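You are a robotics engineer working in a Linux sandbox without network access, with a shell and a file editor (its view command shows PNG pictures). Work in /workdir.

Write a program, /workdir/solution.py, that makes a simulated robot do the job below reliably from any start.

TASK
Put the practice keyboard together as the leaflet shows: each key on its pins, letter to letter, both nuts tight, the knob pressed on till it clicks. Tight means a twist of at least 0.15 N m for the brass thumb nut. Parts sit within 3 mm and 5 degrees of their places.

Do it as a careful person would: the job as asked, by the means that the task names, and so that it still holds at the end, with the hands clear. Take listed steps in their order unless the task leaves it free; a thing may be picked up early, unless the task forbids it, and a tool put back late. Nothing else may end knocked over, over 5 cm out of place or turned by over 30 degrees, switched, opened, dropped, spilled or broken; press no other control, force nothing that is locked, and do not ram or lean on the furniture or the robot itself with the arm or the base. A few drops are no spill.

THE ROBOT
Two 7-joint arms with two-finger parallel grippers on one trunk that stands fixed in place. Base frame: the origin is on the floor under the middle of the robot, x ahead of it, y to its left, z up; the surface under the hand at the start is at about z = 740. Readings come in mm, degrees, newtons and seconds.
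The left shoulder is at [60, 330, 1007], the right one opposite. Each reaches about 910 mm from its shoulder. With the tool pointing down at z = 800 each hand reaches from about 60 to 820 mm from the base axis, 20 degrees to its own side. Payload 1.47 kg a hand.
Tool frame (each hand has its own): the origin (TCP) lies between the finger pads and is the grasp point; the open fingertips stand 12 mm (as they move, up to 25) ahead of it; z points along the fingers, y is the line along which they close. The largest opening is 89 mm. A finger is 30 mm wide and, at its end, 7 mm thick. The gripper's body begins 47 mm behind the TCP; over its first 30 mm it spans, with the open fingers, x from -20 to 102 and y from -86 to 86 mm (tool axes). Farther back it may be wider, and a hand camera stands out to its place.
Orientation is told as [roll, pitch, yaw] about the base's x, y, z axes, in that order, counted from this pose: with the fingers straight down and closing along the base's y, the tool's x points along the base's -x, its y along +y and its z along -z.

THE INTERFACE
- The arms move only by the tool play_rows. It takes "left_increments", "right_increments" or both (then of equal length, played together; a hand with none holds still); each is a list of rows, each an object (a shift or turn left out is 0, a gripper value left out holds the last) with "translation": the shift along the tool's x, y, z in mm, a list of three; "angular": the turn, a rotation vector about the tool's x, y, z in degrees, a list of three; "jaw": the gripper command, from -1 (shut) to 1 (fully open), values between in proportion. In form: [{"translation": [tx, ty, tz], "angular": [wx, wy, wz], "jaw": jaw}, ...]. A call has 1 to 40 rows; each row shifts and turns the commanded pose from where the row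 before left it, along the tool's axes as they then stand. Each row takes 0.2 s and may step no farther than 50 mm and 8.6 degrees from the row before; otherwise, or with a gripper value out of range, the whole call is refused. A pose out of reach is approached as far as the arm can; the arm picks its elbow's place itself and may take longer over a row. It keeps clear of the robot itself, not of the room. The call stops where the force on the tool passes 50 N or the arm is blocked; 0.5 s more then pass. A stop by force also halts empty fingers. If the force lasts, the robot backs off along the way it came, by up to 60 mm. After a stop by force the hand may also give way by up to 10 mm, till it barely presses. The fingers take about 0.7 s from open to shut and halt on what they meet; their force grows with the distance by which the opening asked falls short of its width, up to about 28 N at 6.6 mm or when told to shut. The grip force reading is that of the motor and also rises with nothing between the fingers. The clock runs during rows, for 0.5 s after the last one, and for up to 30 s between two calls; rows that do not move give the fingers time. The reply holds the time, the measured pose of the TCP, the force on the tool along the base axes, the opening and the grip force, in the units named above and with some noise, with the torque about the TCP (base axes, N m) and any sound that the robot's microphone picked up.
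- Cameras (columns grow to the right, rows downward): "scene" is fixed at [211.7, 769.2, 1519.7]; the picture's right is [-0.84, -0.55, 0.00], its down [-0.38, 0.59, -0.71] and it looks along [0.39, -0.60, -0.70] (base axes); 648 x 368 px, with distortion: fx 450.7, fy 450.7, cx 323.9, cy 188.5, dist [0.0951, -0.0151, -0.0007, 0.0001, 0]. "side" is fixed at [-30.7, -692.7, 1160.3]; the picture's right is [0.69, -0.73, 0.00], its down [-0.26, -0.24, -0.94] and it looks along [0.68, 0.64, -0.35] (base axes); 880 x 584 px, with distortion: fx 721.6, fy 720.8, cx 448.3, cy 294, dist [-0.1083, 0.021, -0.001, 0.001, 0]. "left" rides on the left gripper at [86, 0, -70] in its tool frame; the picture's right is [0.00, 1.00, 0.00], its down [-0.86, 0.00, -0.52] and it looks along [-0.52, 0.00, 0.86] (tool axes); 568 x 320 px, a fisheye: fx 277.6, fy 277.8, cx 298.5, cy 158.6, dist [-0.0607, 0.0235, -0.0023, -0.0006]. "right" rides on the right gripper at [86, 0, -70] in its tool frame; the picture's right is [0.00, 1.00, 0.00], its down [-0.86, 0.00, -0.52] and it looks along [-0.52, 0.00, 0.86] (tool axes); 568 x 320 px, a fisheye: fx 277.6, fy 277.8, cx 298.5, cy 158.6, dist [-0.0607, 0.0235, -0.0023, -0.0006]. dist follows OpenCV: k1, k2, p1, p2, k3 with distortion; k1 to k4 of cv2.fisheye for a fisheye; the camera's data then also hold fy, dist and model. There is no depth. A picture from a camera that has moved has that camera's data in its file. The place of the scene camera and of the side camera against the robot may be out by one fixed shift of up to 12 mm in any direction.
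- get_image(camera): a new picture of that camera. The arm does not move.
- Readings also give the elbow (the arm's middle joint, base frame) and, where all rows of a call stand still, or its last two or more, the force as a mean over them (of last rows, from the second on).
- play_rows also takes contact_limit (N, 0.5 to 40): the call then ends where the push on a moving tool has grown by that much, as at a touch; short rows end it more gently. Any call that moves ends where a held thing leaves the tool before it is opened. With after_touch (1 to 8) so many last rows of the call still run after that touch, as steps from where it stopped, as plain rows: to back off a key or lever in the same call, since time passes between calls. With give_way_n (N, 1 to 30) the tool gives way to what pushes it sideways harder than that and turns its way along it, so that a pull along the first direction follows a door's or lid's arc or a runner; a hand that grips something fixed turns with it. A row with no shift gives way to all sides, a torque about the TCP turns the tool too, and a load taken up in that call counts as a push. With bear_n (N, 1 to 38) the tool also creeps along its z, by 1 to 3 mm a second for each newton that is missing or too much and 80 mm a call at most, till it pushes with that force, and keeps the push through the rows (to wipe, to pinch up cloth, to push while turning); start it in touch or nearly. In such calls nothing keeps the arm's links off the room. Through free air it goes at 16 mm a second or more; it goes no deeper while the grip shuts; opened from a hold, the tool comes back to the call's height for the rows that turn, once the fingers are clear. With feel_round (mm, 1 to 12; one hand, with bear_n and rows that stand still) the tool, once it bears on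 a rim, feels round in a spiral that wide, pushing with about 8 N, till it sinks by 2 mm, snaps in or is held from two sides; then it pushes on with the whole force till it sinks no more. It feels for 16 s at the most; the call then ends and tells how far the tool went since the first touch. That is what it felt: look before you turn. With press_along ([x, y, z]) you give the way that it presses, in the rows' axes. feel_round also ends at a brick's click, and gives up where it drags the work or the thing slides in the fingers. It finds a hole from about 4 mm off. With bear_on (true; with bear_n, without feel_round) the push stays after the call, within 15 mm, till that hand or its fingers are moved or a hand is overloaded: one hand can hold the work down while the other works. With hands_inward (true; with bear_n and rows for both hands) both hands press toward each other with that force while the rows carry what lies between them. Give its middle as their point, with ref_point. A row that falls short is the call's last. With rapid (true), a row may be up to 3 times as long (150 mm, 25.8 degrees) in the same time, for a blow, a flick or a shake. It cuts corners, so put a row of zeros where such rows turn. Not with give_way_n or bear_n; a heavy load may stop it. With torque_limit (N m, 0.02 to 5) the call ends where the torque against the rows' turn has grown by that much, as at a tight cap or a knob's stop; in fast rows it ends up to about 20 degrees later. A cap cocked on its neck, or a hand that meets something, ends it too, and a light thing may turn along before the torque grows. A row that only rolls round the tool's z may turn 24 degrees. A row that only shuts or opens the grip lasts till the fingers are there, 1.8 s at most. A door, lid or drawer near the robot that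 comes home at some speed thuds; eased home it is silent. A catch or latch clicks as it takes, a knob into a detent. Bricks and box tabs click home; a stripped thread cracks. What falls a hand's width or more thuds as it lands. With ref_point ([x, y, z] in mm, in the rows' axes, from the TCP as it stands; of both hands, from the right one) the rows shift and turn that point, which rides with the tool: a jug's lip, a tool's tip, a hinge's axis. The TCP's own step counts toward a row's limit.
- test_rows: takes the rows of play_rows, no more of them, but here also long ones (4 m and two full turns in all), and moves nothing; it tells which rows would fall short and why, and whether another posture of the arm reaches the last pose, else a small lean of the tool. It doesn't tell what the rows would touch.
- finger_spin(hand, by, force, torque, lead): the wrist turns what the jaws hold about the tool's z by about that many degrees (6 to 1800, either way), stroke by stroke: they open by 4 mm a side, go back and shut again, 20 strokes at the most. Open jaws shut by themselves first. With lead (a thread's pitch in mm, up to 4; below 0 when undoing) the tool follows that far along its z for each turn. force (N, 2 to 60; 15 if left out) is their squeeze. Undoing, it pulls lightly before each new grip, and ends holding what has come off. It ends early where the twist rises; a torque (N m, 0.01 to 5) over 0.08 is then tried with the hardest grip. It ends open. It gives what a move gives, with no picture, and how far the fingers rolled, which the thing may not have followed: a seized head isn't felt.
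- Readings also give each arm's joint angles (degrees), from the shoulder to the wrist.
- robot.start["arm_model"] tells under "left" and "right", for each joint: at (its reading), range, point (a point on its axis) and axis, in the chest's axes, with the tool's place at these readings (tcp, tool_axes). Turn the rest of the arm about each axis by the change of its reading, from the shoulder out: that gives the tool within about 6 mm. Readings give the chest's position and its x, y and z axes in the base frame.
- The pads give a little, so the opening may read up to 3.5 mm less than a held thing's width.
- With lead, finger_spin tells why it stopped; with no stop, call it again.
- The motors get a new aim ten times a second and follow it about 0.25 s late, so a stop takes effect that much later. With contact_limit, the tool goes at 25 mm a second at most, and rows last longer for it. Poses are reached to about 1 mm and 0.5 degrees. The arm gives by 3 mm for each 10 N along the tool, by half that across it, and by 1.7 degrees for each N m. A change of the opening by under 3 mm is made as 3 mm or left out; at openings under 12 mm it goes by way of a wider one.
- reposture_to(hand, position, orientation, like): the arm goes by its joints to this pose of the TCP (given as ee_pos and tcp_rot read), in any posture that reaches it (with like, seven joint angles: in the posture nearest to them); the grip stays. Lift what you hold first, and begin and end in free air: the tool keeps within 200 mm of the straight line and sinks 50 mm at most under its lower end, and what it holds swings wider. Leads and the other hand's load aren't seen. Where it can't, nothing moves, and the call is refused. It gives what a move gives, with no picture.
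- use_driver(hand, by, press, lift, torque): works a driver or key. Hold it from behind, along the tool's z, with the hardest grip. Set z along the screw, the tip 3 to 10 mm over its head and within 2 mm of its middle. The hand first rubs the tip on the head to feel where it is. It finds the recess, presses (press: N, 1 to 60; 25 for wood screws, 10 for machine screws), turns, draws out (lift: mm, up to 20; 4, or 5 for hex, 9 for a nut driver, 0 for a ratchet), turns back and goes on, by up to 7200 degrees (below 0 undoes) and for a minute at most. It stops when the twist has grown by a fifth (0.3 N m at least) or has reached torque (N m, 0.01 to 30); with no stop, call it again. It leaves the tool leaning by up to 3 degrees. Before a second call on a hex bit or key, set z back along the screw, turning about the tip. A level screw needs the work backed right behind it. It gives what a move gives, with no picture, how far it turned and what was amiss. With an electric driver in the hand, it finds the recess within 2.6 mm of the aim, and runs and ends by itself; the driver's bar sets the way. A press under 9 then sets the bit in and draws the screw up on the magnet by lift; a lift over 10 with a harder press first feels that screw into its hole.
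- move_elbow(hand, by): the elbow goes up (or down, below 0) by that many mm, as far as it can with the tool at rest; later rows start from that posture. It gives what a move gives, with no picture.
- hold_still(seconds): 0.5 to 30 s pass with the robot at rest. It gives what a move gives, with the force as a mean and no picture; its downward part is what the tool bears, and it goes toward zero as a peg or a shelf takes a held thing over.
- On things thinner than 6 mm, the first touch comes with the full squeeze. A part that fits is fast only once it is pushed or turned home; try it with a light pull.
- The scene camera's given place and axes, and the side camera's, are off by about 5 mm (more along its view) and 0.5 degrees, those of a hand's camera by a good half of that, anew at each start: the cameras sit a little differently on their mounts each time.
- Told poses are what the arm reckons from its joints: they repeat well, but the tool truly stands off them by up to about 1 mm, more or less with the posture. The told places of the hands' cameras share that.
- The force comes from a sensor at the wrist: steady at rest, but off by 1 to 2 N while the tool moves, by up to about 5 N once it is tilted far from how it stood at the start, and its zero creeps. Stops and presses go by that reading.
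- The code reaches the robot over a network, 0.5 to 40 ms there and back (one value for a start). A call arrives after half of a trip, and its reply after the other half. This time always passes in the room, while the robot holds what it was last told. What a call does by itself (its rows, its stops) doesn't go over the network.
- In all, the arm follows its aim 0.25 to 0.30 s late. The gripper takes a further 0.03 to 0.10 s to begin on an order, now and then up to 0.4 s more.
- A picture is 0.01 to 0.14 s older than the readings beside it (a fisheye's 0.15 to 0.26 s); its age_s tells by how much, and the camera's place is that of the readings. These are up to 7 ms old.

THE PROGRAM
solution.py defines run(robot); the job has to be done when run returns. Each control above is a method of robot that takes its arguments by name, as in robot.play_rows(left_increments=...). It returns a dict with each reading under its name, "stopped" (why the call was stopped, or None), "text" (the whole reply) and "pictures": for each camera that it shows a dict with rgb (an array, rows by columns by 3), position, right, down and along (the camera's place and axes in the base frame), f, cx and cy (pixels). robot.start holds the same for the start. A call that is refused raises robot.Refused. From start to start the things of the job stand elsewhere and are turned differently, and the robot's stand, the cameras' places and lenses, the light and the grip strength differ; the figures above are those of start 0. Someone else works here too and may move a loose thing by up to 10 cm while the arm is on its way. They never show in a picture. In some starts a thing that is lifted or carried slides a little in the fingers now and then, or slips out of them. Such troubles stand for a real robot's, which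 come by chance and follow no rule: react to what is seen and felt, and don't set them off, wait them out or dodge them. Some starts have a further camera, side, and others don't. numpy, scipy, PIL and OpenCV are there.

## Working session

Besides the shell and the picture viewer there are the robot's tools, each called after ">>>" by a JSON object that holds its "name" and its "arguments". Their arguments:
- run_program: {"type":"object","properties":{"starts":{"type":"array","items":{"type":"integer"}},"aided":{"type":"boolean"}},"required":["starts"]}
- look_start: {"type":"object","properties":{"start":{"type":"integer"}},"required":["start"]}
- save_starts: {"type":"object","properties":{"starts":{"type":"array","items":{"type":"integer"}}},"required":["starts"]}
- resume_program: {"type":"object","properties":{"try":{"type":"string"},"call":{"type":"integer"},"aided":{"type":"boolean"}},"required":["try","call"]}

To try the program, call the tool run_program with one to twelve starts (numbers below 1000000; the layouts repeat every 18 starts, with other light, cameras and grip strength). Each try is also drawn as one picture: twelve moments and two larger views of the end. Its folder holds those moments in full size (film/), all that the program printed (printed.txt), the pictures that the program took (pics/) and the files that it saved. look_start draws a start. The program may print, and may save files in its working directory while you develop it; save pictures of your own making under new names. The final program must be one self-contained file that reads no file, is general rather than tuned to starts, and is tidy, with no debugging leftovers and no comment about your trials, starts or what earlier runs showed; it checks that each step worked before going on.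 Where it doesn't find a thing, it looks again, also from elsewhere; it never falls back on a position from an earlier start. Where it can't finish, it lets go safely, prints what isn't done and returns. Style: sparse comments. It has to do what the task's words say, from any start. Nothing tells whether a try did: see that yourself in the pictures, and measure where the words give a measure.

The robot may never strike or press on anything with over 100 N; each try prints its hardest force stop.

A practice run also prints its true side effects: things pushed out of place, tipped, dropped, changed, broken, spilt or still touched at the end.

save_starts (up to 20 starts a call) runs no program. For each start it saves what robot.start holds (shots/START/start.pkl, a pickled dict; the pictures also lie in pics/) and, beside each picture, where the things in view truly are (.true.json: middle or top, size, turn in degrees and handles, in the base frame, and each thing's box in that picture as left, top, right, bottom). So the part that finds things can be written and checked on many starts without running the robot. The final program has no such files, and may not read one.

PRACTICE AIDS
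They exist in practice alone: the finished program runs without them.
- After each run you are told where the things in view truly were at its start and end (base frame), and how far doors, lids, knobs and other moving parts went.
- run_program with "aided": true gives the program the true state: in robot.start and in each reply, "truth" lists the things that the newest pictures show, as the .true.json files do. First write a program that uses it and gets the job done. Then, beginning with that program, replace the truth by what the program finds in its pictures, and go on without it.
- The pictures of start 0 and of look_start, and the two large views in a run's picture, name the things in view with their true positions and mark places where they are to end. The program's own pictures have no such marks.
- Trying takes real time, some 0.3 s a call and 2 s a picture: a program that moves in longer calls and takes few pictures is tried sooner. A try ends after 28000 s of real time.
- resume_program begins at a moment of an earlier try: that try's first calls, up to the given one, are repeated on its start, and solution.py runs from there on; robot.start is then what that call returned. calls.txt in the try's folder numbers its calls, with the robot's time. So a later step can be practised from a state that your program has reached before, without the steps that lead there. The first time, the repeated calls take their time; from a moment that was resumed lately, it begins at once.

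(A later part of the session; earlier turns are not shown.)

```bash
cd /workdir/dev; cat p4_plan.py; cat harness.py
```

```text
# ---------------------------------------------------------------- room to move

STUDS, STUD_Z, SHAFT, SHAFT_Z = ((-137.6, 64.0), (134.3, 64.0)), 60.0, (-112.5, 3.8), 52.0
BASE = Shape("base", [slab(BASE_X, BASE_Y, (0, DECK_Z))]
             + [slab((x - 3, x + 3), (y - 3, y + 3), (DECK_Z, STUD_Z)) for x, y in (*STUDS, SHAFT)])
WALLS = Shape("walls", [slab(xs, (WELL_Y[0], BASE_Y[1]), (0, DECK_Z)) for xs in ((BASE_X[0], WELL_X[0]), (WELL_X[1], BASE_X[1]))]
              + [slab(WELL_X, (WELL_Y[1], BASE_Y[1]), (0, DECK_Z))])


def disc(radius):
    return cv2.getStructuringElement(cv2.MORPH_ELLIPSE, (2 * round(radius / Chart.step) + 1,) * 2)


def finger_points(opening, tip):
    half = opening / 2
    one = np.vstack([box(np.linspace(-15, 15, 5), (half, half + 7), (tip,)),
                     box((-12, 0, 12), (half + 12,), (tip - 18,)), box((-15, 0, 15), (half + 18,), (tip - 40,)),
                     box((-15, 15), (half + 30, half + 42), (tip - 60,))])
    return np.vstack([one, one * (1, -1, 1)])


BODY_POINTS = np.vstack([box((-20, 20), np.linspace(-45, 45, 7), (-47,)),
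                         box(np.linspace(38, 102, 5), (-30, -15, 0, 15, 30), (-47,)), box((102,), (-30, 0, 30), (-77,)),
                         circle((0, 0, -120), 55)[::2], circle((0, 0, -220), 55)[::2]])


def hand_points(opening, tip=None):
    return np.vstack([finger_points(opening, tip or tip_length(opening)), BODY_POINTS])


def heights_of(parts):
    heights = np.zeros(Chart.size, np.float32)
    for part in parts:
        for piece in part.shape.pieces:
            corners = apply(part.pose, np.vstack(piece))
            hull = cv2.convexHull(np.round(Chart.cells(corners)[:, ::-1]).astype(np.int32))
            heights = np.maximum(heights, cv2.fillConvexPoly(0 * heights, hull, float(corners[:, 2].max() - TABLE)))
    return heights


def room_on(bare, cover, parts):
    """For each cell, how far it lies from all that was seen to be neither table top nor a part; below 0 inside."""
    known = cv2.morphologyEx(bare.astype(np.uint8), cv2.MORPH_OPEN, disc(6)) | cv2.dilate(
        (heights_of(parts) > 0).astype(np.uint8), disc(4))
    count, labels = cv2.connectedComponents(known)
    known = labels == 1 + np.argmax(np.bincount(labels.ravel(), minlength=2)[1:])
    other = cv2.morphologyEx((~known & (cover > 0.01)).astype(np.uint8), cv2.MORPH_OPEN, disc(20))
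    return Chart.step * (cv2.distanceTransform(1 - other, cv2.DIST_L2, 3) - cv2.distanceTransform(other, cv2.DIST_L2, 3))


class Relief:
    """Tells how near a set of points comes to the parts on the table and to whatever else stands there."""
    CLASH = 1000

    def __init__(self, parts, room):
        heights = heights_of(parts)
        self.layers = [(cv2.dilate(heights, disc(margin)), over, cost)
                       for margin, over, cost in ((2, 2, self.CLASH), (4, 4, 60), (8, 6, 30), (18, 12, 12))]
        self.room = room

    def highest(self, points):
        return TABLE + self.layers[2][0][Chart.index(points)]

    def crowding(self, points):
        cells, z = Chart.index(points), points[..., 2] - TABLE
        cost = (np.maximum(30 - (self.room[cells] + np.clip(0.3 * z, 0, 20) * (z < 140) + 999 * (z > 320)).min(-1), 0) / 3) ** 2
        for heights, over, price in self.layers:
            top = heights[cells]
            cost = cost + price * ((top > 0) & (z < top + over)).any(-1)
        return cost


# ---------------------------------------------------------------- choosing grips

TIP_FROM, TIP_TO = 50, -25


class Grip:
    """How a hand takes a part: the tool's pose in the part's frame before and after the fingers shut."""

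    def __init__(self, arm, before, after, width, opening, cost):
        self.arm, self.before, self.after, self.width, self.opening, self.cost = arm, before, after, width, opening, cost


def twins(shape, pose):
    """The poses in which the part looks and fits the same."""
    return [pose @ flat(0, 0, 0, yaw) for yaw in range(0, 360, 15 if spins(shape) else 180 if shape.upright is PANEL else 360)]


def span(key, y):
    """The middle and the width of a key between fingers at this place along it."""
    xs = key.edges.points[np.abs(key.edges.points[:, 1] - y) < 15, 0]
    return (xs.min() + xs.max()) / 2, np.ptp(xs)


def turning_hold(shape):
    """Like fitting_hold for a tumbled part: a round one is to be tipped over, any other handed to the other hand."""
    if is_round(shape):
        width, lean = np.ptp(shape.corners[:, 1]), math.radians(TIP_FROM)
        inset = (shape.middle[2] - 2 - 4 * math.cos(lean)) / math.sin(lean)
        return tool(shape.middle, 0, (0, TIP_FROM)) @ frame((15 - inset, 0, 4 - tip_length(width))), width
    if shape.upright is PANEL:
        return tool((-20, 0, 3 + tip_length(50)), 0), 50
    y = 62 if shape.upright is BLACK_KEY else 15
    x, width = span(shape, y)
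    return tool((x, y, 2.5 + tip_length(width)), 90), width


def waiting_pose(side):
    return tool((460, 200 * side, 900), 180)


def offering_pose(shape, side):
    """How the hand of this side holds out a tumbled part, its top toward the other hand."""
    taker = tool((460, 0, 900), 180, (side * abs(shape.angle) / 2, 0))
    return taker @ inverse(shape.roll @ fitting_hold(shape.upright)[0])


def fitting_hold(shape):
    """The tool's pose in the part's frame for fitting it, and the width between the fingers."""
    if shape.angle:
        return turning_hold(shape)
    if shape in WHITE_KEYS:
        place, depth, yaw, width = (0, -44), 8, 90, 22.5
    elif shape is BLACK_KEY:
        place, depth, yaw, width = (0, 14), 13, 90, 11.5
    elif shape is PANEL:
        place, depth, yaw, width = (40, 0), 9.5, 0, 50
    else:
        place, depth, yaw, width = (0, 0), 12, 0, shape.high[0] - shape.low[0]
    return tool((*place, shape.high[2] - depth + tip_length(width)), yaw), width


def handles(shape):
    """Where a part can be taken just to carry it: x, y, the fingers' yaw, the width, the cost."""
    if is_round(shape):
        return [(0, 0, yaw, np.ptp(shape.corners[:, 1]), 0) for yaw in range(0, 360, 360 if spins(shape) else 180)]
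    if shape.upright is PANEL:
        return [(x, 0, 0, 50, (x / 10) ** 2) for x in range(-120, 121, 20)]
    places = [(y, *span(shape, y)) for y in ((-14, 5, 25, 42, 64) if shape.upright is BLACK_KEY else (-64, -46, -4, 20, 44, 64))]
    return [(x, y, yaw, width, abs(y - shape.middle[1]) / 6) for y, x, width in places for yaw in (90, -90)]


def strain(arm, poses, spare=9):
    slack, wind = arm.slack(poses), 180 - np.abs(arm.winding(poses) - 180)
    across, spare = -arm.side * poses[..., 1, 3], np.where(poses[..., 2, 2] > -0.7, 80, spare)
    cost = np.maximum(25 - slack, 0) + 3 * np.maximum(16 - wind, 0) + np.maximum(across - 120, 0) / 2
    for place, radius in arm.balked:
        cost = cost + 200 * (np.linalg.norm(poses[..., :2, 3] - place, axis=-1) < radius)
    return np.where((slack < 7) | (wind < spare) | (across > 190), Relief.CLASH, cost)


def turning(arm, poses, others):
    return np.abs(arm.winding(poses) - arm.winding(others))


def fitting_costs(arm, shape, poses, seats, relief):
    """For a part at each pose: what it costs this arm to fit it, with which opening and on which seat."""
    hold, width = fitting_hold(shape)
    takes, puts = poses @ hold, np.array(seats) @ hold
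    crowding = np.array([relief.crowding(carry(takes, hand_points(width + gap, tip_length(width)))) + price
                         for gap, price in ((16, 0), (8, 15))])
    ways = (strain(arm, puts, 5) + turning(arm, takes[:, None], puts[None]) / 20
            + np.linalg.norm(takes[:, None, :2, 3] - puts[:, :2, 3], axis=-1) / 30)
    return strain(arm, takes) + 20 * arm.parked + crowding.min(0) + ways.min(1), width + np.array([16, 8])[crowding.argmin(0)], ways.argmin(1)


def plan_fitting(arms, part, seats, relief):
    """The best way to take a part and fit it in one go: the grip, the part's pose for it and the seat."""
    poses, plans = np.array(twins(part.shape, part.pose)), []
    hold, width = fitting_hold(part.shape)
    for arm in arms:
        costs, openings, chosen = fitting_costs(arm, part.shape, poses, seats, relief)
        i = costs.argmin()
        plans.append((Grip(arm, hold, hold, width, openings[i], costs[i]), poses[i], seats[chosen[i]]))
    return min(plans, key=lambda plan: plan[0].cost)


def carrying_grips(arm, part, relief):
    """Ways to take a part with a leaning hand, best first."""
    shape, found = part.shape, []
    skews = (0,) if is_round(shape) else (0, -10, 10, -20, 20) if shape.upright is PANEL else (0, -12, 12, -24, 24, -36, 36)
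    rolls = (0,) if is_round(shape) else (0, -3, 3, -6, 6) if shape.upright is PANEL else (0, -5, 5, -10, 10)
    angles = np.array(list(itertools.product(skews, range(-36, 37, 4), rolls)), float)
    leans = Rotation.from_euler("YX", angles[:, 1:], degrees=True).as_matrix() @ DOWN
    itself = Relief([part], np.full(Chart.size, 99.0))
    for twin in twins(shape, np.eye(4)):
        for x, y, yaw, width, price in handles(shape):
            tip = tip_length(width)
            lift = 2.5 - (leans @ finger_points(width + 12, tip)[:10].T)[:, 2].min(1).clip(
                None, (leans @ (finger_points(width + 12, tip)[:10] * (1, -1, 1)).T)[:, 2].min(1))
            before, after = (np.tile(np.eye(4), (len(angles), 1, 1)) for _ in range(2))
            for poses, turns in ((before, yaw + angles[:, 0]), (after, yaw + 0 * angles[:, 0])):
                poses[:, :3, :3] = Rotation.from_euler("z", turns[:, None], degrees=True).as_matrix() @ leans
                poses[:, :3, 3] = (x, y, 0) - poses[:, :3, 2] * (tip - 7)
                poses[:, 2, 3] = lift
                poses[:] = twin @ poses
            takes = part.pose @ before
            cost = strain(arm, takes) + price + np.abs(angles) @ (1.5, 1.0, 6.0)
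            for skew in skews:
                chosen = np.nonzero((angles[:, 0] == skew) & (cost < Relief.CLASH))[0]
                if not len(chosen):
                    continue
                opening = width / math.cos(math.radians(skew)) + 30 * math.tan(math.radians(abs(skew))) + 12
                body = carry(takes[chosen], BODY_POINTS)
                swung = np.array([part.pose @ twin @ flat(x, y, 0, skew * share) @ frame((-x, -y, 0)) for share in (0.5, 1)])
                total = (cost[chosen] + relief.crowding(carry(takes[chosen], hand_points(opening, tip)))
                         + itself.crowding(body) + Relief.CLASH * (body[..., 2].min(1) < TABLE + 8)
                         + (relief.crowding(carry(swung, shape.edges.points)).max() if skew else 0))
                i = chosen[total.argmin()]
                found.append(Grip(arm, before[i], after[i], width, opening, total.min()))
    return sorted(found, key=lambda grip: grip.cost)


def plan_staging(arms, part, grip, seats, relief):
    """Where to lay down a part held like this so that it can be fitted from there: the cost and the pose."""
    shape = part.shape
    x, y, yaw = (grid.ravel() for grid in np.mgrid[290:720:24, -360:600:24, 0:360:30])
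    spots = np.tile(np.eye(4), (len(x), 1, 1))
    spots[:, :3, :3] = Rotation.from_euler("z", yaw[:, None], degrees=True).as_matrix()
    spots[:, :3, 3] = np.stack([x, y, TABLE + 0 * x], 1)
    puts, take = spots @ grip.after, part.pose @ grip.before
    cost = (strain(grip.arm, puts) + turning(grip.arm, puts, take) / 15
            + np.linalg.norm(puts[:, :2, 3] - take[:2, 3], axis=1) / 25 + np.maximum(380 - x, 0) / 4)
    low, high = shape.low - 8, shape.high + 8
    floor = box(*(np.linspace(low[i], high[i], int((high[i] - low[i]) / 15) + 2) for i in (0, 1)), (0,))
    good = np.nonzero(cost < Relief.CLASH)[0]
    cost[good] += 2 * relief.crowding(carry(spots[good], floor))
    good = np.nonzero(cost < Relief.CLASH)[0]
    cost[good] += relief.crowding(carry(puts[good], hand_points(grip.width + 14)))
    flips = twins(shape, np.eye(4))[::6 if is_round(shape) else 1]
    cost[good] += np.min([fitting_costs(arm, shape, spots[good] @ flip, seats[::len(seats) // 4 + 1], relief)[0]
                          for arm in arms for flip in flips], 0)
    return cost.min(), spots[cost.argmin()]


def plan_fetching(arms, part, seats, relief):
    """The best way to bring a part to where it can be taken for fitting: the grip and the spot."""
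    plans = []
    for arm in arms:
        for grip in carrying_grips(arm, part, relief)[:1]:
            cost, spot = plan_staging(arms, part, grip, seats, relief)
            grip.cost += cost
            plans.append((grip, spot))
    return min(plans, key=lambda plan: plan[0].cost, default=(None, None))


def plan_dragging(arms, part, relief):
    """The best way to draw a part into the open with the shut fingertips on its top: the cost, arm, pose and shift."""
    shape, plans = part.shape, []
    y = 54 if shape is BLACK_KEY else -46 if shape.upright in WHITE_KEYS else 0
    top = apply(part.pose, (0, y, KEY_TOP if shape is BLACK_KEY else shape.high[2])) + tip_length(0) * UP
    points = apply(part.pose, shape.edges.points)
    for shift in circle((0, 0, 0), 36):
        way = sum(relief.crowding(points[:, None] + share * shift).mean() for share in (0.15, 0.4, 0.7, 1, 1))
        for arm, yaw in itertools.product(arms, range(0, 360, 90)):
            start = tool(top, yaw_of(part.pose) + yaw)
            ends = np.array([start, shifted(start, shift)])
            hand = (strain(arm, ends) + relief.crowding(carry(ends, hand_points(0)))).max()
            plans.append((way + hand, arm, start, shift))
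    return min(plans, key=lambda plan: plan[0])


# ---------------------------------------------------------------- development harness
import pickle as _pk, time as _tm
_LOG = open('log.txt', 'w')
_VIEWS = []
_NOW = [0.0, 0]
def log(*a):
    np.set_printoptions(precision=2, suppress=True, linewidth=200)
    print(f'[{_NOW[1]} {_NOW[0]:.0f}]', *a, file=_LOG, flush=True)
class _Spy:
    def __init__(s, r):
        s._r = r; s.start = r.start; s.Refused = r.Refused; s._calls = open('mycalls.txt', 'w')
    def __getattr__(s, name):
        f = getattr(s._r, name)
        def call(**k):
            r = f(**k)
            _NOW[1] += 1; _NOW[0] = r.get('time', _NOW[0])
            h = k.get('hand') or ('left' if 'left_increments' in k else 'right' if 'right_increments' in k else None)
            opts = {a: (len(b) if a.endswith('increments') else b) for a, b in k.items()}
            extra = ' | '.join(l for l in r['text'].split('\n') if not l.startswith(('time', 'left_', 'right_', 'chest', 'left joints', 'right joints')))
            rd = ' '.join(str(r.get(h + '_' + q)) for q in ('ee_pos', 'tcp_rot', 'ft_force', 'moment', 'gripper_width', 'finger_force', 'joint angles', 'elbow')) if h and name != 'test_rows' else ''
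            print(_NOW[1], _NOW[0], name, opts, rd, extra, file=s._calls, flush=True)
            return r
        return call
def dump(v, name='survey.pkl'):
    d = dict(vars(v)); d['rgb'] = cv2.imencode('.png', v.rgb.astype(np.uint8))[1]; d['call'] = _NOW[1]
    d = {k: x for k, x in d.items() if k not in ('masks', 'classes', 'cold')}
    with open(name, 'ab') as f: _pk.dump(d, f)
_look = Arm.look
def _look2(self):
    v = _look(self)
    dump(v, 'views.pkl')
    _VIEWS.append(1); v.number = len(_VIEWS) - 1
    log('view', v.number, self.name)
    return v
Arm.look = _look2
SHAPES = {s.name: s for s in WHITE_KEYS + [BLACK_KEY, PANEL, NUT, KNOB, BASE]}
RESUME = None
LIMIT, SKIP = 1e9, ()
def skipped(job, shape): return shape.name in SKIP
def checkpoint(job):
    part = lambda p: {k: (v.name if k == 'shape' else v) for k, v in vars(p).items() if k != 'views'}
    d = {k: v for k, v in vars(job).items() if k not in ('arms', 'loose', 'fitted', 'views', 'arm', 'held')}
    d['which'] = job.arms.index(job.arm)
    d['parts'] = [[part(p) for p in l] for l in (job.loose, job.fitted, [job.held] if job.held else [])]
    d['armstate'] = [{k: v for k, v in vars(a).items() if k not in ('robot', 'reply')} for a in job.arms]
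    import gzip
    _pk.dump(d, gzip.open(f'state_{_NOW[1]}.pkl', 'wb')); log('checkpoint', _NOW[1])
def restore(job):
    if not RESUME: return False
    import gzip
    d = _pk.load(gzip.open(f'/workdir/runs/{RESUME[0]}/state_{RESUME[1]}.pkl', 'rb')); _NOW[1] = RESUME[1]
    for a, st in zip(job.arms, d.pop('armstate')): vars(a).update(st)
    held = []
    for l, ps in zip((job.loose, job.fitted, held), d.pop('parts')):
        for st in ps:
            p = Part(SHAPES[st.pop('shape')], st['pose']); vars(p).update(st); l.append(p)
    job.arm = job.arms[d.pop('which')]; job.held = held[0] if held else None
    vars(job).update(d)
    return True
_run = run
def run(robot):
    t = _tm.time()
    try:
        _run(_Spy(robot))
    finally:
        log('real', _tm.time() - t, 'cpu', _tm.process_time())
```

```bash
cd /workdir/dev; sed -n 1,330p p5_job.py
```

```text
# ---------------------------------------------------------------- the job

STEPS = ([(BLACK_KEY, [(SLOT_X[slot], 0, SEAT_Z) for slot in BLACK_SLOTS])]
         + [(shape, [(LOW_C_X + index * PITCH, 0, SEAT_Z)]) for index, shape in enumerate(WHITE_KEYS)]
         + [(PANEL, [(*np.mean(STUDS, 0), DECK_Z)]), (NUT, [(*stud, DECK_Z + 12) for stud in STUDS]), (KNOB, [(*SHAFT, DECK_Z)])])
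SWEEPS = {"left": ((-50, -190), (-80, 170), (-330, 250), (-380, 110), (-370, -30), (-340, -170)),
          "right": ((290, 250), (320, 110), (320, -30), (280, -170))}
TWIST = 0.22
SLIDE = 6.0

# Offsets from a seat (x, y, yaw) that are tried in turn till a part goes down.
KEY_TRIES = ((0, -0.25, 0), (0, -0.9, 0), (0.8, -0.3, 0), (-0.8, -0.3, 0), (0, 0.6, 0), (0, -0.3, 0.7), (0, -0.3, -0.7), (0, -1.8, 0))
PANEL_TRIES = ((0, 0, 0), (1.1, 0, 0), (-1.1, 0, 0), (0, 1, 0), (0, -1, 0), (0, 0, 0.45), (0, 0, -0.45), (2.3, 0, 0), (-2.3, 0, 0))
ROUND_TRIES = ((0, 0, 0), *circle((0, 0, 0), 1.6, 5), *circle((0, 0, 0), 3.2, 9))


class Job:
    def __init__(self, robot):
        self.arms = [Arm(robot, "left"), Arm(robot, "right")]
        self.arm, self.base, self.held, self.focus = self.arms[0], None, None, None
        self.loose, self.fitted = [], []
        self.room = np.full(Chart.size, 99.0)

    # -- moving about

    def relief(self, without=None):
        return Relief([Part(BASE, self.base)] + [part for part in self.fitted + self.loose if part is not without], self.room)

    def other(self, arm):
        return self.arms[arm is self.arms[0]]

    def park(self, arm):
        if not arm.parked:
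            self.arm = arm
            if self.base is None:
                arm.move(raised(arm.aim, max(0, 1120 - arm.aim[2, 3]) * (abs(arm.aim[1, 3]) > 380)), arm.home)
            else:
                self.travel(arm.home)
            arm.parked = True

    def use(self, arm):
        self.park(self.other(arm))
        self.arm, arm.parked = arm, False
        return arm

    def travel(self, goal, opening=None):
        """Goes up, across and down to a pose by the way that keeps best clear of everything."""
        arm, part = self.arm, self.held
        points = hand_points(max(opening or 0, arm.opening))
        if part:
            points = np.vstack([points, apply(inverse(part.hold), part.shape.edges.points[::2] - SLIDE * UP)])
        relief, hub, routes = self.relief(), self.base[:2, 3] - (110, 0), []
        for height, pulls in itertools.product((20, 44, 68, 90, 130), ((0, 0), (0.4, 0), (0, 0.4), (0.4, 0.4), (0.9, 0.9))):
            ends = [raised(pose, max(0, TABLE + height - apply(pose, points)[:, 2].min())) for pose in (arm.aim, goal)]
            inner = [shifted(pose, (*(pull * (hub - pose[:2, 3])), 0)) for pose, pull in zip(ends, pulls) if pull]
            across = [arm.within_reach(pose, 4) for pose in [ends[0]] + inner + [ends[1]]]
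            poses = arm.path(across)
            risen = np.array(poses[len(arm.path(across[:1])) - 1:])
            swept = carry(risen, points)
            crowding = relief.crowding(np.concatenate([swept[:1], *np.linspace(swept[1:], swept[:-1], 4, endpoint=False)]))
            overwound = 300 * (np.abs(arm.winding(risen) - 180) > 176).any()
            routes.append((crowding.max() + crowding.sum() / 50 + overwound + len(poses) / 2 + height / 10, across))
        cost, across = min(routes, key=lambda route: route[0])
        if cost > 100: log('travel', arm.name, round(cost), len(across), goal[:3, 3])  #dev
        goals = [arm.aim] + across + [goal]
        goals = [b for a, b in zip(goals, goals[1:]) if not np.allclose(a, b, atol=1e-3)]
        arm.move(*goals or [goal], opening=opening)
        arm.lift_elbow()

    # -- looking

    def set_up(self):
        """Calibrates each hand's camera on the base and looks the table over."""
        views = []
        for arm in self.arms:
            self.use(arm)
            views += [self.calibrate()] + self.sweep()
        chart = self.take_stock(views)
        self.room = room_on(chart.bare, chart.cover, self.loose + [Part(BASE, self.base)])
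        if self.missing():
            self.take_stock(views + self.sweep_all((50, -70), 35))

    def calibrate(self):
        arm = self.arm
        for x, y in ((570, 90), (620, 150), (520, 0), (620, -100), (520, 280)):
            arm.move(arm.eye_on((x, y, TABLE + FLOOR_Z), 290, 0), opening=89)
            views = [arm.look()]
            fits = [locate_base(views[0])]
            if fits[0] is None:
                continue
            for back, distance, yaw, pitch in ((-60, 165, 0, -5), (-70, 220, 90, 0)):
                arm.move(arm.eye_on(apply(fits[0].pose, (22, back, FLOOR_Z)), distance, yaw * arm.side, pitch))
                views.append(arm.look())
                fits.append(locate_base(views[-1]))
            if all(fits):
                fit = calibrate(views, fits)
                log('cal', fit.x[:10], fit.pose[:3, 3], round(yaw_of(fit.pose), 2), round(fit.share(), 2))  #dev
                if fit.share() > 0.7:
                    arm.mount, self.base = fit.mount, fit.pose
                    views[0].pose = nudged(views[0].told, arm.mount)
                    return views[0]
        raise Trouble("the keyboard's base was not found")

    def survey(self, target, yaw=0, distance=305):
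        goal = self.arm.eye_on((*target[:2], TABLE), distance, yaw * self.arm.side, 6)
        self.travel(goal, None if self.held else 89)
        return self.arm.look()

    def sweep(self, shift=(0, 0), yaw=0):
        return [self.survey(apply(self.base, (x + shift[0], y + shift[1], 0)), yaw) for x, y in SWEEPS[self.arm.name]]

    def sweep_all(self, shift=(0, 0), yaw=0):
        views = []
        for arm in sorted(self.arms, key=lambda arm: arm.parked):
            self.use(arm)
            views += self.sweep(shift, yaw)
        return views

    def stock(self):
        return {shape: len(places) - count_of(shape, self.fitted) for shape, places in STEPS}

    def missing(self):
        return [shape for shape, count in self.stock().items() if count_of(shape, self.loose) < count]

    def take_stock(self, views, fallen=False):
        """Brings the list of loose parts up to date; fallen ones may have tumbled or landed on the keyboard."""
        for v in views: dump(v)  #dev
        chart, base = Chart(views), Part(BASE, self.base)
        chart.clear_off(base)
        self.loose = choose_parts(find_parts(views, chart, self.stock(), self.loose), self.stock(), base)
        if fallen and self.missing():
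            for part in self.loose:
                chart.clear_off(part)
            guesses = [part for shape in self.missing() for part in guess_tumbled(views, chart, shape)]
            if {NUT, KNOB} & set(self.missing()):
                guesses += strays_on(base, self.fitted, views)
            log('guesses', *[f'{p.shape.name}/{p.shape.angle}{p.centre[:2].round()}{p.merit:.2f}' for p in guesses])  #dev
            self.loose = choose_parts(self.loose + guesses, self.stock(), base)
        log('parts', len(views), *[f'{p.shape.name}{p.shape.angle or ""}{p.centre[:2].round()}{p.merit:.2f}' for p in self.loose], 'MISSING' * bool(self.missing()), *[s.name for s in self.missing()])  #dev
        return chart

    def search(self, shape):
        """Looks round where things went wrong, and then everywhere, till all parts of this shape are found."""
        if self.focus is not None:
            if self.focus[1] * self.arm.side < -120:
                self.use(self.other(self.arm))
            self.take_stock([self.survey(self.focus + (ahead, 0, 0), yaw) for ahead, yaw in ((70, 0), (-70, 0), (-30, 60))], True)
        for shift, yaw in (((0, 0), 0), ((50, -70), 35)):
            if shape in self.missing():
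                self.take_stock(self.sweep_all(shift, yaw), True)
        self.focus = None

    def landmarks(self, view, base):
        """The marks on the base and on what is fitted to it, as far as they are in plain sight."""
        outline = base_outline(True)
        for part in self.fitted:
            outline.join(part.shape.marks.only(np.isin(part.shape.marks.tags, ("dot", "stripe"))), part.place)
        points = apply(base, outline.points)
        hidden = Part(WALLS, base).hides(view, points)
        for part in self.fitted:
            hidden |= Part(part.shape, base @ frame(part.place)).hides(view, points)
        if self.held:
            hidden |= Part(self.held.shape, view.tool @ inverse(self.held.hold)).hides(view, points)
        return outline.only(~hidden)

    def sight_base(self, view, guess=None):
        """Brings the base's pose up to date from a picture; tells whether the base was there."""
        guess = self.base if guess is None else guess
        marks = self.landmarks(view, guess)
        choices = [(marks.only(marks.tags != "stripe"), 0.4)] + [(marks, 0.001)] * ("stripe" in marks.tags)
        for (marks, lift), reaches in itertools.product(choices, ((4, 3, 2, 1.5), (12, 8, 5, 3, 2, 1.5))):
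            fit = fit_pose([view], marks, guess, (3, 3, lift, 0.01, 0.01, 1), reaches)
            log('base', fit.x, fit.count('dot'), fit.count('slot'), fit.count('stripe'), round(fit.share(), 2), fit.doubt[[0, 1, 5]])  #dev
            if fit.count() > 40 and fit.share() > 0.6 and fit.doubt[5] < 0.1:
                self.base = flat(*fit.pose[:2, 3], TABLE, yaw_of(fit.pose))
                for part in self.fitted:
                    part.pose = self.base @ frame(part.place)
                return True
        return False

    def find_base(self):
        for yaw in (0, 40, 80):
            view = self.survey(apply(self.base, (0, -50, 0)), yaw, 270)
            if self.sight_base(view) or (guess := spot_base(view)) is not None and self.sight_base(view, guess):
                return
        raise Trouble("the keyboard's base was not found")

    def sight_held(self, view):
        """Corrects the held part's side and yaw from a picture; it may have slid down in the fingers."""
        part = self.held
        spread = ((0.4, 0.4, 3, 0.3, 0.5, 0.4) if part.shape is PANEL else (0.4, 0.5, 3, 0.1, 0.1, 0.01) if is_round(part.shape)
                  else (0.4, 0.4, 3, 0.5, 0.3, 0.4))
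        fit = max((fit_shape([view], part.shape, raised(view.tool @ inverse(part.hold), -slide), spread, ((6, 4), (2, 1.5)))
                   for slide in (0, SLIDE / 2, SLIDE)), key=Fit.count)
        change = difference(part.hold, inverse(fit.pose) @ view.tool)
        log('held', change, fit.count(), round(fit.share(), 2), 'dot', fit.count('dot'), self.arm.opening)  #dev
        if fit.share() < 0.3:
            raise Trouble(f"the {part.shape.name} has shifted in the fingers")
        part.hold = nudged(part.hold, change * (0, 0.6, 0, 0, 0, 0.7))

    def sits(self, view, shape, seat):
        """Whether a picture shows a part of this shape on its seat."""
        if shape is BLACK_KEY:
            top, floor, felt = (hue_of(view.sample(view.pixels(apply(seat, points)))) for points in (
                box((-2.5, 2.5), np.linspace(-18, 34, 10), (27,)), box((-8, 0, 8), (-68, -36), (-2,)), box((-8, 0, 8), (-57, -47), (0,))))
            floor, felt = np.median(floor, 0), np.median(felt, 0)
            apart = np.minimum(*(np.linalg.norm(top - hue, axis=1) for hue in (floor, felt))) / np.linalg.norm(floor - felt)
            log('seated black', np.percentile(apart, (20, 50)))  #dev
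            return np.percentile(apart, 30) > 0.16
        tilt = (0.01, 0.01) if is_round(shape) else (0.2, 1.5) if shape is PANEL else (2, 0.3)
        fit = fit_shape([view], shape, seat, (0.4, 0.4, 3, *tilt, 0.3), ((6, 4), (2, 1.5)))
        apart = np.linalg.norm(apply(fit.pose, shape.corners) - apply(seat, shape.corners), axis=1).max()
        log('seated', shape.name, fit.x, round(apart, 1), fit.count(), round(fit.share(), 2), 'dot', fit.count('dot'))  #dev
        share, gap = (0.35, 5) if shape is PANEL else (0.5, 3.5)
        return fit.share() > share and apart < gap and (shape not in WHITE_KEYS or fit.share("dot") > 0.4)

    # -- taking and laying down

    def take(self, part, grip):
        arm, shape = self.use(grip.arm), part.shape
        self.focus = part.centre
        self.travel(arm.within_reach(backed(part.pose @ grip.before, 60)), max(60, grip.opening))
        view = arm.look()
        seen = recognised(view, part)
        other = refound(view, KNOB if shape is NUT else NUT, part.pose).merit if seen.shape in (NUT, KNOB) else 0
        log('take', shape.name, shape.angle, seen.shape.angle, round(seen.merit, 2), round(other, 2), difference(part.pose, seen.pose))  #dev
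        if seen.merit < max(0.45, other - 0.25):
            self.loose.remove(part)
            raise Trouble(f"the {shape.name} is not where it was")
        moved = difference(part.pose @ grip.before, seen.pose @ grip.before)
        part.shape, part.pose = seen.shape, seen.pose
        if seen.shape is not shape or not within(moved, 25, 15):
            self.focus = None
            raise Trouble(f"the {shape.name} lies another way")
        goal = part.pose @ grip.before
        points = apply(goal, hand_points(grip.opening))
        clear = (self.relief().highest(points) - points[:, 2]).clip(apply(part.pose, shape.corners)[:, 2].max() - points[:, 2]).max()
        clear = 6 - clear / goal[2, 2]
        arm.move(backed(goal, clear + 15), backed(goal, clear), opening=grip.opening)
        self.loose.remove(part)
        left = arm.touch(goal, 4, 4)
        if left > 3 or not within(difference(goal, arm.pose), 4, 2) or abs(arm.grip(0) - grip.width) > 2.5:
            log('missed', left, arm.opening)  #dev
            for each in self.arms:
                each.balked.append((goal[:2, 3], 12))
            arm.grip(grip.opening)
            arm.move(backed(arm.aim, clear))
            raise Trouble(f"the fingers missed the {shape.name}")
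        log('gripped', left, arm.opening, difference(goal, arm.pose))  #dev
        part.hold, part.width = nudged(grip.after, difference(goal, arm.pose) * (1, 0, 1, 0, 1, 0)), arm.opening
        self.held = part
        arm.follow([raised(arm.aim, 12)], 6)
        self.check_grip()

    def holding(self):
        if self.arm.opening > 5 and self.arm.read("finger_force") < 8:
            self.arm.rest()
        return self.arm.opening > 5 and self.arm.read("finger_force") > 8

    def check_grip(self):
        if not self.holding() or abs(self.arm.opening - self.held.width) > 3.5:
            raise Trouble(f"the {self.held.shape.name} slipped")

    def let_go(self, gap):
        self.arm.grip(self.arm.opening + gap)
        self.held = None

    def lay(self, spot):
        arm, part = self.arm, self.held
        goal = spot @ part.hold
        self.focus = spot[:3, 3]
        self.travel(raised(goal, 16))
        left = arm.touch(raised(goal, -3), 2, 2)
        log('laid', left, arm.opening)  #dev
        if not self.holding():
            raise Trouble(f"the {part.shape.name} slipped")
        self.let_go(14)
        part.pose = spot
        self.loose.append(part)
        arm.move(backed(arm.aim, 40))

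    def fetch(self, part, seats, attempt):
        grip, spot = plan_fetching(self.arms, part, seats, self.relief(part))
        if grip is None or grip.cost > min(Relief.CLASH, 400 * (1 + attempt)):
            return self.drag(part)
        log('fetch', part.shape.name, grip.arm.name, round(grip.cost), grip.before[:3, 3], split(grip.before), spot[:3, 3], round(yaw_of(spot)))  #dev
        self.take(part, grip)
        self.lay(spot)

    def drag(self, part):
        cost, arm, start, shift = plan_dragging(self.arms, part, self.relief(part))
        log('drag', part.shape.name, arm.name, round(cost), start[:3, 3], shift)  #dev
        self.focus = part.centre
        if cost > Relief.CLASH:
            raise Trouble(f"the {part.shape.name} cannot be taken where it lies")
        self.use(arm)
        self.travel(raised(start, 30), 0)
        arm.touch(raised(start, -3), 3, 3)
        if arm.pose[2, 3] < start[2, 3] + 4:
            arm.bear(arm.rows([shifted(arm.aim, shift)], 4), 5)
        log('dragged', arm.pose[:3, 3] - start[:3, 3], arm.load)  #dev
        arm.move(raised(arm.aim, 30))
        self.loose.remove(part)
        self.search(part.shape)

    def put_aside(self):
        part = self.held
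        part.pose = self.arm.aim @ inverse(part.hold)
        grip = Grip(self.arm, part.hold, part.hold, part.width, part.width + 14, 0)
        self.lay(plan_staging(self.arms, part, grip, self.seats(part.shape), self.relief())[1])

    # -- righting what has tumbled

    def tip_over(self):
        """Lays a held nut or knob down a quarter turn nearer to upright."""
        part = self.held
        shape = part.shape.upright if part.shape.angle == 90 else TUMBLED[part.shape.upright][0]
        part.hold = frame(shape.middle + 2 * UP, turn([0, TIP_TO - TIP_FROM, 0])) @ shifted(part.hold, -part.shape.middle)
        part.shape = shape
        self.put_aside()

    def hand_over(self):
        """Passes a held key or panel to the other hand, which takes it from its top side and lays it down."""
        giver, taker, part = self.arm, self.other(self.arm), self.held
        hold, width = fitting_hold(part.shape.upright)
        hold = backed(hold, -2)
        self.travel(waiting_pose(giver.side))
        giver.move(offering_pose(part.shape, giver.side) @ part.hold)
```

```bash
cd /workdir/dev; sed -n 331,700p p5_job.py
```

```text
        goal = giver.aim @ inverse(part.hold) @ part.shape.roll @ hold
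        taker.parked = False
        taker.move(waiting_pose(taker.side), backed(goal, 40), opening=width + 24)
        giver.rest()
        self.check_grip()
        left = taker.touch(goal, 4, 4)
        if left > 3 or abs(taker.grip(0) - width) > 2.5:
            log('missed', left, taker.opening)  #dev
            raise Trouble(f"the other hand missed the {part.shape.name}")
        log('handed', giver.name, giver.opening, taker.opening, taker.load, taker.error())  #dev
        self.arm, part.shape, part.hold, part.width = taker, part.shape.upright, hold, taker.opening
        self.dismiss(giver)
        taker.rest()
        self.check_grip()
        self.put_aside()

    def dismiss(self, arm):
        """Takes one hand away from where the two have met."""
        arm.rest()
        arm.resync()
        arm.grip(arm.opening + 20)
        arm.move(backed(arm.aim, 45), waiting_pose(arm.side), arm.home)
        arm.lift_elbow()
        arm.parked = True

    # -- fitting

    def free_places(self, shape):
        return [place for place in dict(STEPS)[shape] if all(part.place != place for part in self.fitted)]

    def seats(self, shape):
        """The poses that a part is to be brought to next."""
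        if shape.angle:
            return [waiting_pose(side) @ inverse(fitting_hold(shape)[0]) for side in (1, -1)
                    if is_round(shape) or offering_pose(shape, side)[2, 2] > -0.3]
        seats = [seat for place in self.free_places(shape) for seat in twins(shape, self.base @ frame(place))]
        return [seat for seat in seats if abs(wrap(yaw_of(seat))) < 35] if is_round(shape) else seats

    def pick(self, shape):
        """Takes a part of this shape for its next step, fetching it nearer first if need be; tells its seat."""
        for attempt in range(4):
            seats = self.seats(shape)
            plans = [(part, *plan_fitting(self.arms, part, seats, self.relief(part))) for part in self.loose if part.shape is shape]
            if not plans:
                raise Trouble(f"no {shape.name} was found")
            part, grip, pose, seat = min(plans, key=lambda plan: plan[1].cost)
            log('plan', shape.name, shape.angle, part.centre, grip.arm.name, round(grip.cost), grip.opening)  #dev
            if grip.cost < 150 * (1 + attempt):
                part.pose = pose
                self.take(part, grip)
                return seat
            self.fetch(part, seats, attempt)
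        raise Trouble(f"the {shape.name} could not be brought within reach")

    def fit(self, shape):
        """Fits one part of this shape."""
        for part, place in itertools.product(self.loose, self.free_places(shape)):
            if is_round(shape) and is_round(part.shape) and math.dist(part.centre[:2], apply(self.base, place)[:2]) < 8:
                self.loose.remove(part)
                return self.finish(shape, place)
        for _ in range(2):
            ways = [part.shape for part in self.loose if part.shape.upright is shape]
            if ways and shape not in ways:
                self.pick(ways[0])
                (self.tip_over if is_round(shape) else self.hand_over)()
        seat = self.pick(shape)
        local = inverse(self.base) @ seat
        place = min(self.free_places(shape), key=lambda place: math.dist(place, local[:3, 3]))
        {PANEL: self.fit_panel, NUT: self.fit_nut, KNOB: self.fit_knob}.get(shape, self.fit_key)(local)
        self.note(shape, place)

    def note(self, shape, place):
        part = Part(shape, self.base @ frame(place))
        part.place = place
        self.fitted.append(part)

    def finish(self, shape, place):
        """Goes on with a nut or the knob that already stands on its post."""
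        hold = fitting_hold(shape)[0]
        options = itertools.product(self.arms, (flat(*place, 90 + yaw) for yaw in (-30, 0, 30)))
        arm, local = min(options, key=lambda option: strain(option[0], self.base @ option[1] @ hold) + 20 * option[0].parked)
        self.use(arm)
        self.travel(raised(self.base @ local @ hold, 45), 40)
        view = arm.look()
        self.sight_base(view)
        self.focus = apply(self.base, place)
        if max(rated([view], shape, raised(self.base @ local, height)).merit for height in (1, 5)) < 0.45:
            raise Trouble(f"the {shape.name} is not where it was")
        if shape is NUT:
            arm.settle(raised(self.base @ local @ hold, 26))
            if arm.touch(raised(arm.aim, -22), 3, 3) > 3:
                arm.follow([raised(arm.aim, 25)])
                raise Trouble("the fingers missed the nut")
            self.tighten(local)
        else:
            self.click_on(local, self.base @ local)
        self.note(shape, place)

    def hover(self, local, offset):
        """Brings the held part near its seat and looks at both; tells the seat's pose."""
        part = self.held
        self.travel(self.base @ shifted(local, offset) @ part.hold)
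        view = self.arm.look()
        self.check_grip()
        if part.shape is not BLACK_KEY:
            self.sight_held(view)
        if not self.sight_base(view):
            self.find_base()
            self.travel(self.base @ shifted(local, offset) @ part.hold)
            view = self.arm.look()
        self.focus = apply(self.base, local[:3, 3])
        return self.base @ local

    def descend(self, goal, height):
        """Comes straight down to a pose from this height; tells how far above it something was in the way."""
        arm = self.arm
        arm.settle(raised(goal, height))
        stopped = arm.touch(raised(arm.aim, goal[2, 3] - arm.pose[2, 3]), 3, 2)
        log('down', round(arm.pose[2, 3] - goal[2, 3], 1), difference(goal, arm.pose), arm.load)  #dev
        self.check_grip()
        return arm.pose[2, 3] - goal[2, 3] if stopped else 0.0

    def lower(self, seat, height, enough, tries, drop=None):
        """Lowers the held part to a pose, or by a drop below any earlier stop; it follows a sideways push or tries offsets."""
        arm, calm = self.arm, self.arm.load
        for x, y, yaw in tries:
            goal = seat @ flat(x, y, 0, yaw) @ self.held.hold
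            for _ in range(3):
                left = self.descend(goal, height)
                if left < enough:
                    return
                if drop:
                    enough = max(enough, left - drop)
                load, height = arm.load - calm, left + 3
                arm.follow([raised(arm.aim, 3)])
                push = np.linalg.norm(load[:2])
                if push < 1.5:
                    break
                goal = frame(goal[:3, 3] + (*(0.7 * load[:2] / push), 0), turn([0, 0, np.clip(load[5], -0.3, 0.3)]) @ goal[:3, :3])
        raise Trouble(f"the {self.held.shape.name} did not go down")

    def press(self, top, force):
        """Pushes on a point from above with the shut fingers; tells how far above it they stopped."""
        arm = self.arm
        goal = frame(top + tip_length(0) * UP, arm.aim[:3, :3])
        arm.move(raised(goal, 18), opening=0)
        arm.touch(raised(goal, -2), 3, 2)
        if force > 3:
            arm.touch(raised(arm.aim, -force / 2), force, 1)
        log('pressed', force, arm.clicked, difference(goal, arm.pose), arm.load)  #dev
        arm.move(raised(goal, 18))

    def seen_in_place(self, shape, local, pose=None):
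        """Looks, from a second side if need be, whether a part sits on its seat."""
        arm = self.arm
        arm.move(raised(arm.aim, 20))
        for yaw in (0, 35):
            if pose is None or yaw:
                pose = arm.eye_on(apply(self.base @ local, shape.middle * (1, 1, 0)), 230 if shape is PANEL else 190, yaw * arm.side)
            self.travel(pose, 80)
            view = arm.look()
            self.sight_base(view)
            if self.sits(view, shape, self.base @ local):
                return True
            log('NOT SEATED')  #dev
        return False

    def confirm(self, shape, local, pose, spots):
        """Checks a part that was let go over its pins; if it has stuck, presses it down lightly at these spots."""
        above = raised(self.arm.aim, 45)
        if not self.seen_in_place(shape, local, pose):
            for spot in spots:
                self.travel(frame(apply(self.base @ local, spot) + 60 * UP, above[:3, :3]))
                self.press(apply(self.base @ local, spot), 3)
            if not self.seen_in_place(shape, local):
                raise Trouble(f"the {shape.name} is not on its pins")

    def fit_key(self, local):
        shape = self.held.shape
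        if shape is BLACK_KEY:
            self.lower(raised(self.hover(local, (0, -26, 32)), -0.5), 26, 7, KEY_TRIES)
            self.let_go(7)
            self.confirm(shape, local, shifted(self.arm.aim, (-30, 0, 50)), [(0, 10, 27)])
        else:
            self.lower(raised(self.hover(local, (0, 0, 36)), 8.5), 26, 4, KEY_TRIES)
            self.let_go(7)
            self.confirm(shape, local, raised(self.arm.aim, 50), [(0, -46, KEY_TOP)])

    def fit_panel(self, local):
        seat = self.hover(local, (0, -30, 34))
        self.arm.move(raised(seat, 34) @ self.held.hold)
        self.lower(raised(seat, 8), 21, 4, PANEL_TRIES)
        self.let_go(10)
        self.confirm(PANEL, local, self.arm.eye_on(apply(self.base, (0, 10, DECK_Z)), 230, 0, 5), [(x, 0, 12) for x in (0, -90, 90)])

    def fit_nut(self, local):
        """Turns the nut on its stud under a light push till a light pull shows that the thread has taken."""
        arm, height = self.arm, 17
        seat = self.hover(local, (0, 0, 27))
        seat = seat @ flat(0, 0, 0, max(0, 150 - arm.wind) * (arm.side > 0))
        for offset in ROUND_TRIES:
            goal = shifted(seat, offset) @ self.held.hold
            height = self.descend(goal, height) + 5
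            arm.bear([{"angular": [0, 0, 15]}] * 8, 4)
            log('borne', arm.pose[2, 3] - goal[2, 3], arm.load)  #dev
            arm.follow([raised(arm.aim, 1.5)])
            if arm.touch(raised(arm.aim, 7), 4.5, 1.2):
                log('caught', arm.pose[2, 3] - goal[2, 3], arm.load)  #dev
                self.held = None
                return self.tighten(local)
            log('free', arm.pose[2, 3] - goal[2, 3], arm.load)  #dev
        raise Trouble("the nut did not take its thread")

    def tighten(self, local):
        arm = self.arm
        goal = self.base @ local @ fitting_hold(NUT)[0]  #dev
        for _ in range(4):
            stopped = arm.call("finger_spin", hand=arm.name, by=1800, force=15, torque=TWIST, lead=0.8)
            arm.resync()
            log('spun', difference(goal, arm.pose), arm.opening, stopped, arm.reply['text'].partition('fingers rolled')[2].split()[:4])  #dev
            if stopped:
                break
        arm.grip(36)
        if not (self.seen_in_place(NUT, local) and "rose to the torque" in (stopped or "")):
            raise Trouble("the nut did not come tight")

    def fit_knob(self, local):
        arm = self.arm
        seat = self.hover(local, (0, 0, 28))
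        arm.clicked = False
        goal = seat @ self.held.hold
        left = self.descend(goal, 17)
        if left > 6.4:
            arm.follow([raised(arm.aim, 7)])
            top = self.descend(goal @ frame((0, 6, 0)), left + 7)
            arm.follow([raised(arm.aim, 3)])
            self.lower(seat, top + 3, top - 1.4, ROUND_TRIES, 1.4)
        arm.touch(raised(arm.aim, -8), 10, 1.5)
        log('pushed', arm.clicked, difference(seat @ self.held.hold, arm.pose), arm.load)  #dev
        self.let_go(10)
        arm.move(raised(arm.aim, 30))
        self.click_on(local, seat)

    def click_on(self, local, seat):
        arm = self.arm
        for force in (20, 32, 40):
            if not arm.clicked:
                self.press(apply(seat, (0, 0, KNOB.high[2])), force)
        if not (self.seen_in_place(KNOB, local) and arm.clicked):
            raise Trouble("the knob did not click on")

    # -- the whole

    def free_hand(self):
        arm = self.arm
        if not self.other(arm).parked:
            self.dismiss(self.other(arm))
        arm.rest()
        arm.resync()
        if self.held and self.holding() and not arm.touch(raised(arm.aim, 20 * (arm.aim[2, 3] < TABLE + 120) + 1), 6, 2):
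            arm.unwind()
            return self.put_aside()
        if self.held:
            self.held, self.focus = None, arm.pose[:3, 3]
            arm.grip(arm.opening + 10)
        arm.touch(raised(arm.aim, max(1, TABLE + 120 - arm.aim[2, 3])), 8, 5)
        arm.unwind()

    def assemble(self):
        for shape, _ in STEPS:
            if skipped(self, shape): continue  #dev
            setbacks, recovered = 0, True
            while self.free_places(shape):
                try:
                    if not recovered:
                        self.free_hand()
                        self.search(shape)
                        recovered = True
                        checkpoint(self)  #dev
                    if _NOW[0] > LIMIT: return  #dev
                    self.fit(shape)
                    checkpoint(self)  #dev
                except Trouble as trouble:
                    log('TROUBLE', trouble, self.arm.pose[:3, 3])  #dev
                    checkpoint(self)  #dev
                    setbacks, recovered = setbacks + 1, False
                    if setbacks > 8:
                        raise

    def withdraw(self):
        """Lays down what is held and takes both hands clear."""
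        for _ in range(3):
            with contextlib.suppress(Trouble):
                if self.held or self.arm.pose[2, 3] < TABLE + 100:
                    self.free_hand()
                for arm in sorted(self.arms, key=lambda arm: arm is not self.arm):
                    self.park(arm)
                return


def run(robot):
    job = Job(robot)
    try:
        if not restore(job):  #dev
            job.set_up()
        checkpoint(job)  #dev
        job.assemble()
    except Trouble as trouble:
        print("Stopped:", trouble)
    job.withdraw()
    left = [f"{count} x {shape.name}" for shape, count in job.stock().items() if count]
    print("Not fitted: " + ", ".join(left) if left else "The keyboard is together.")
```

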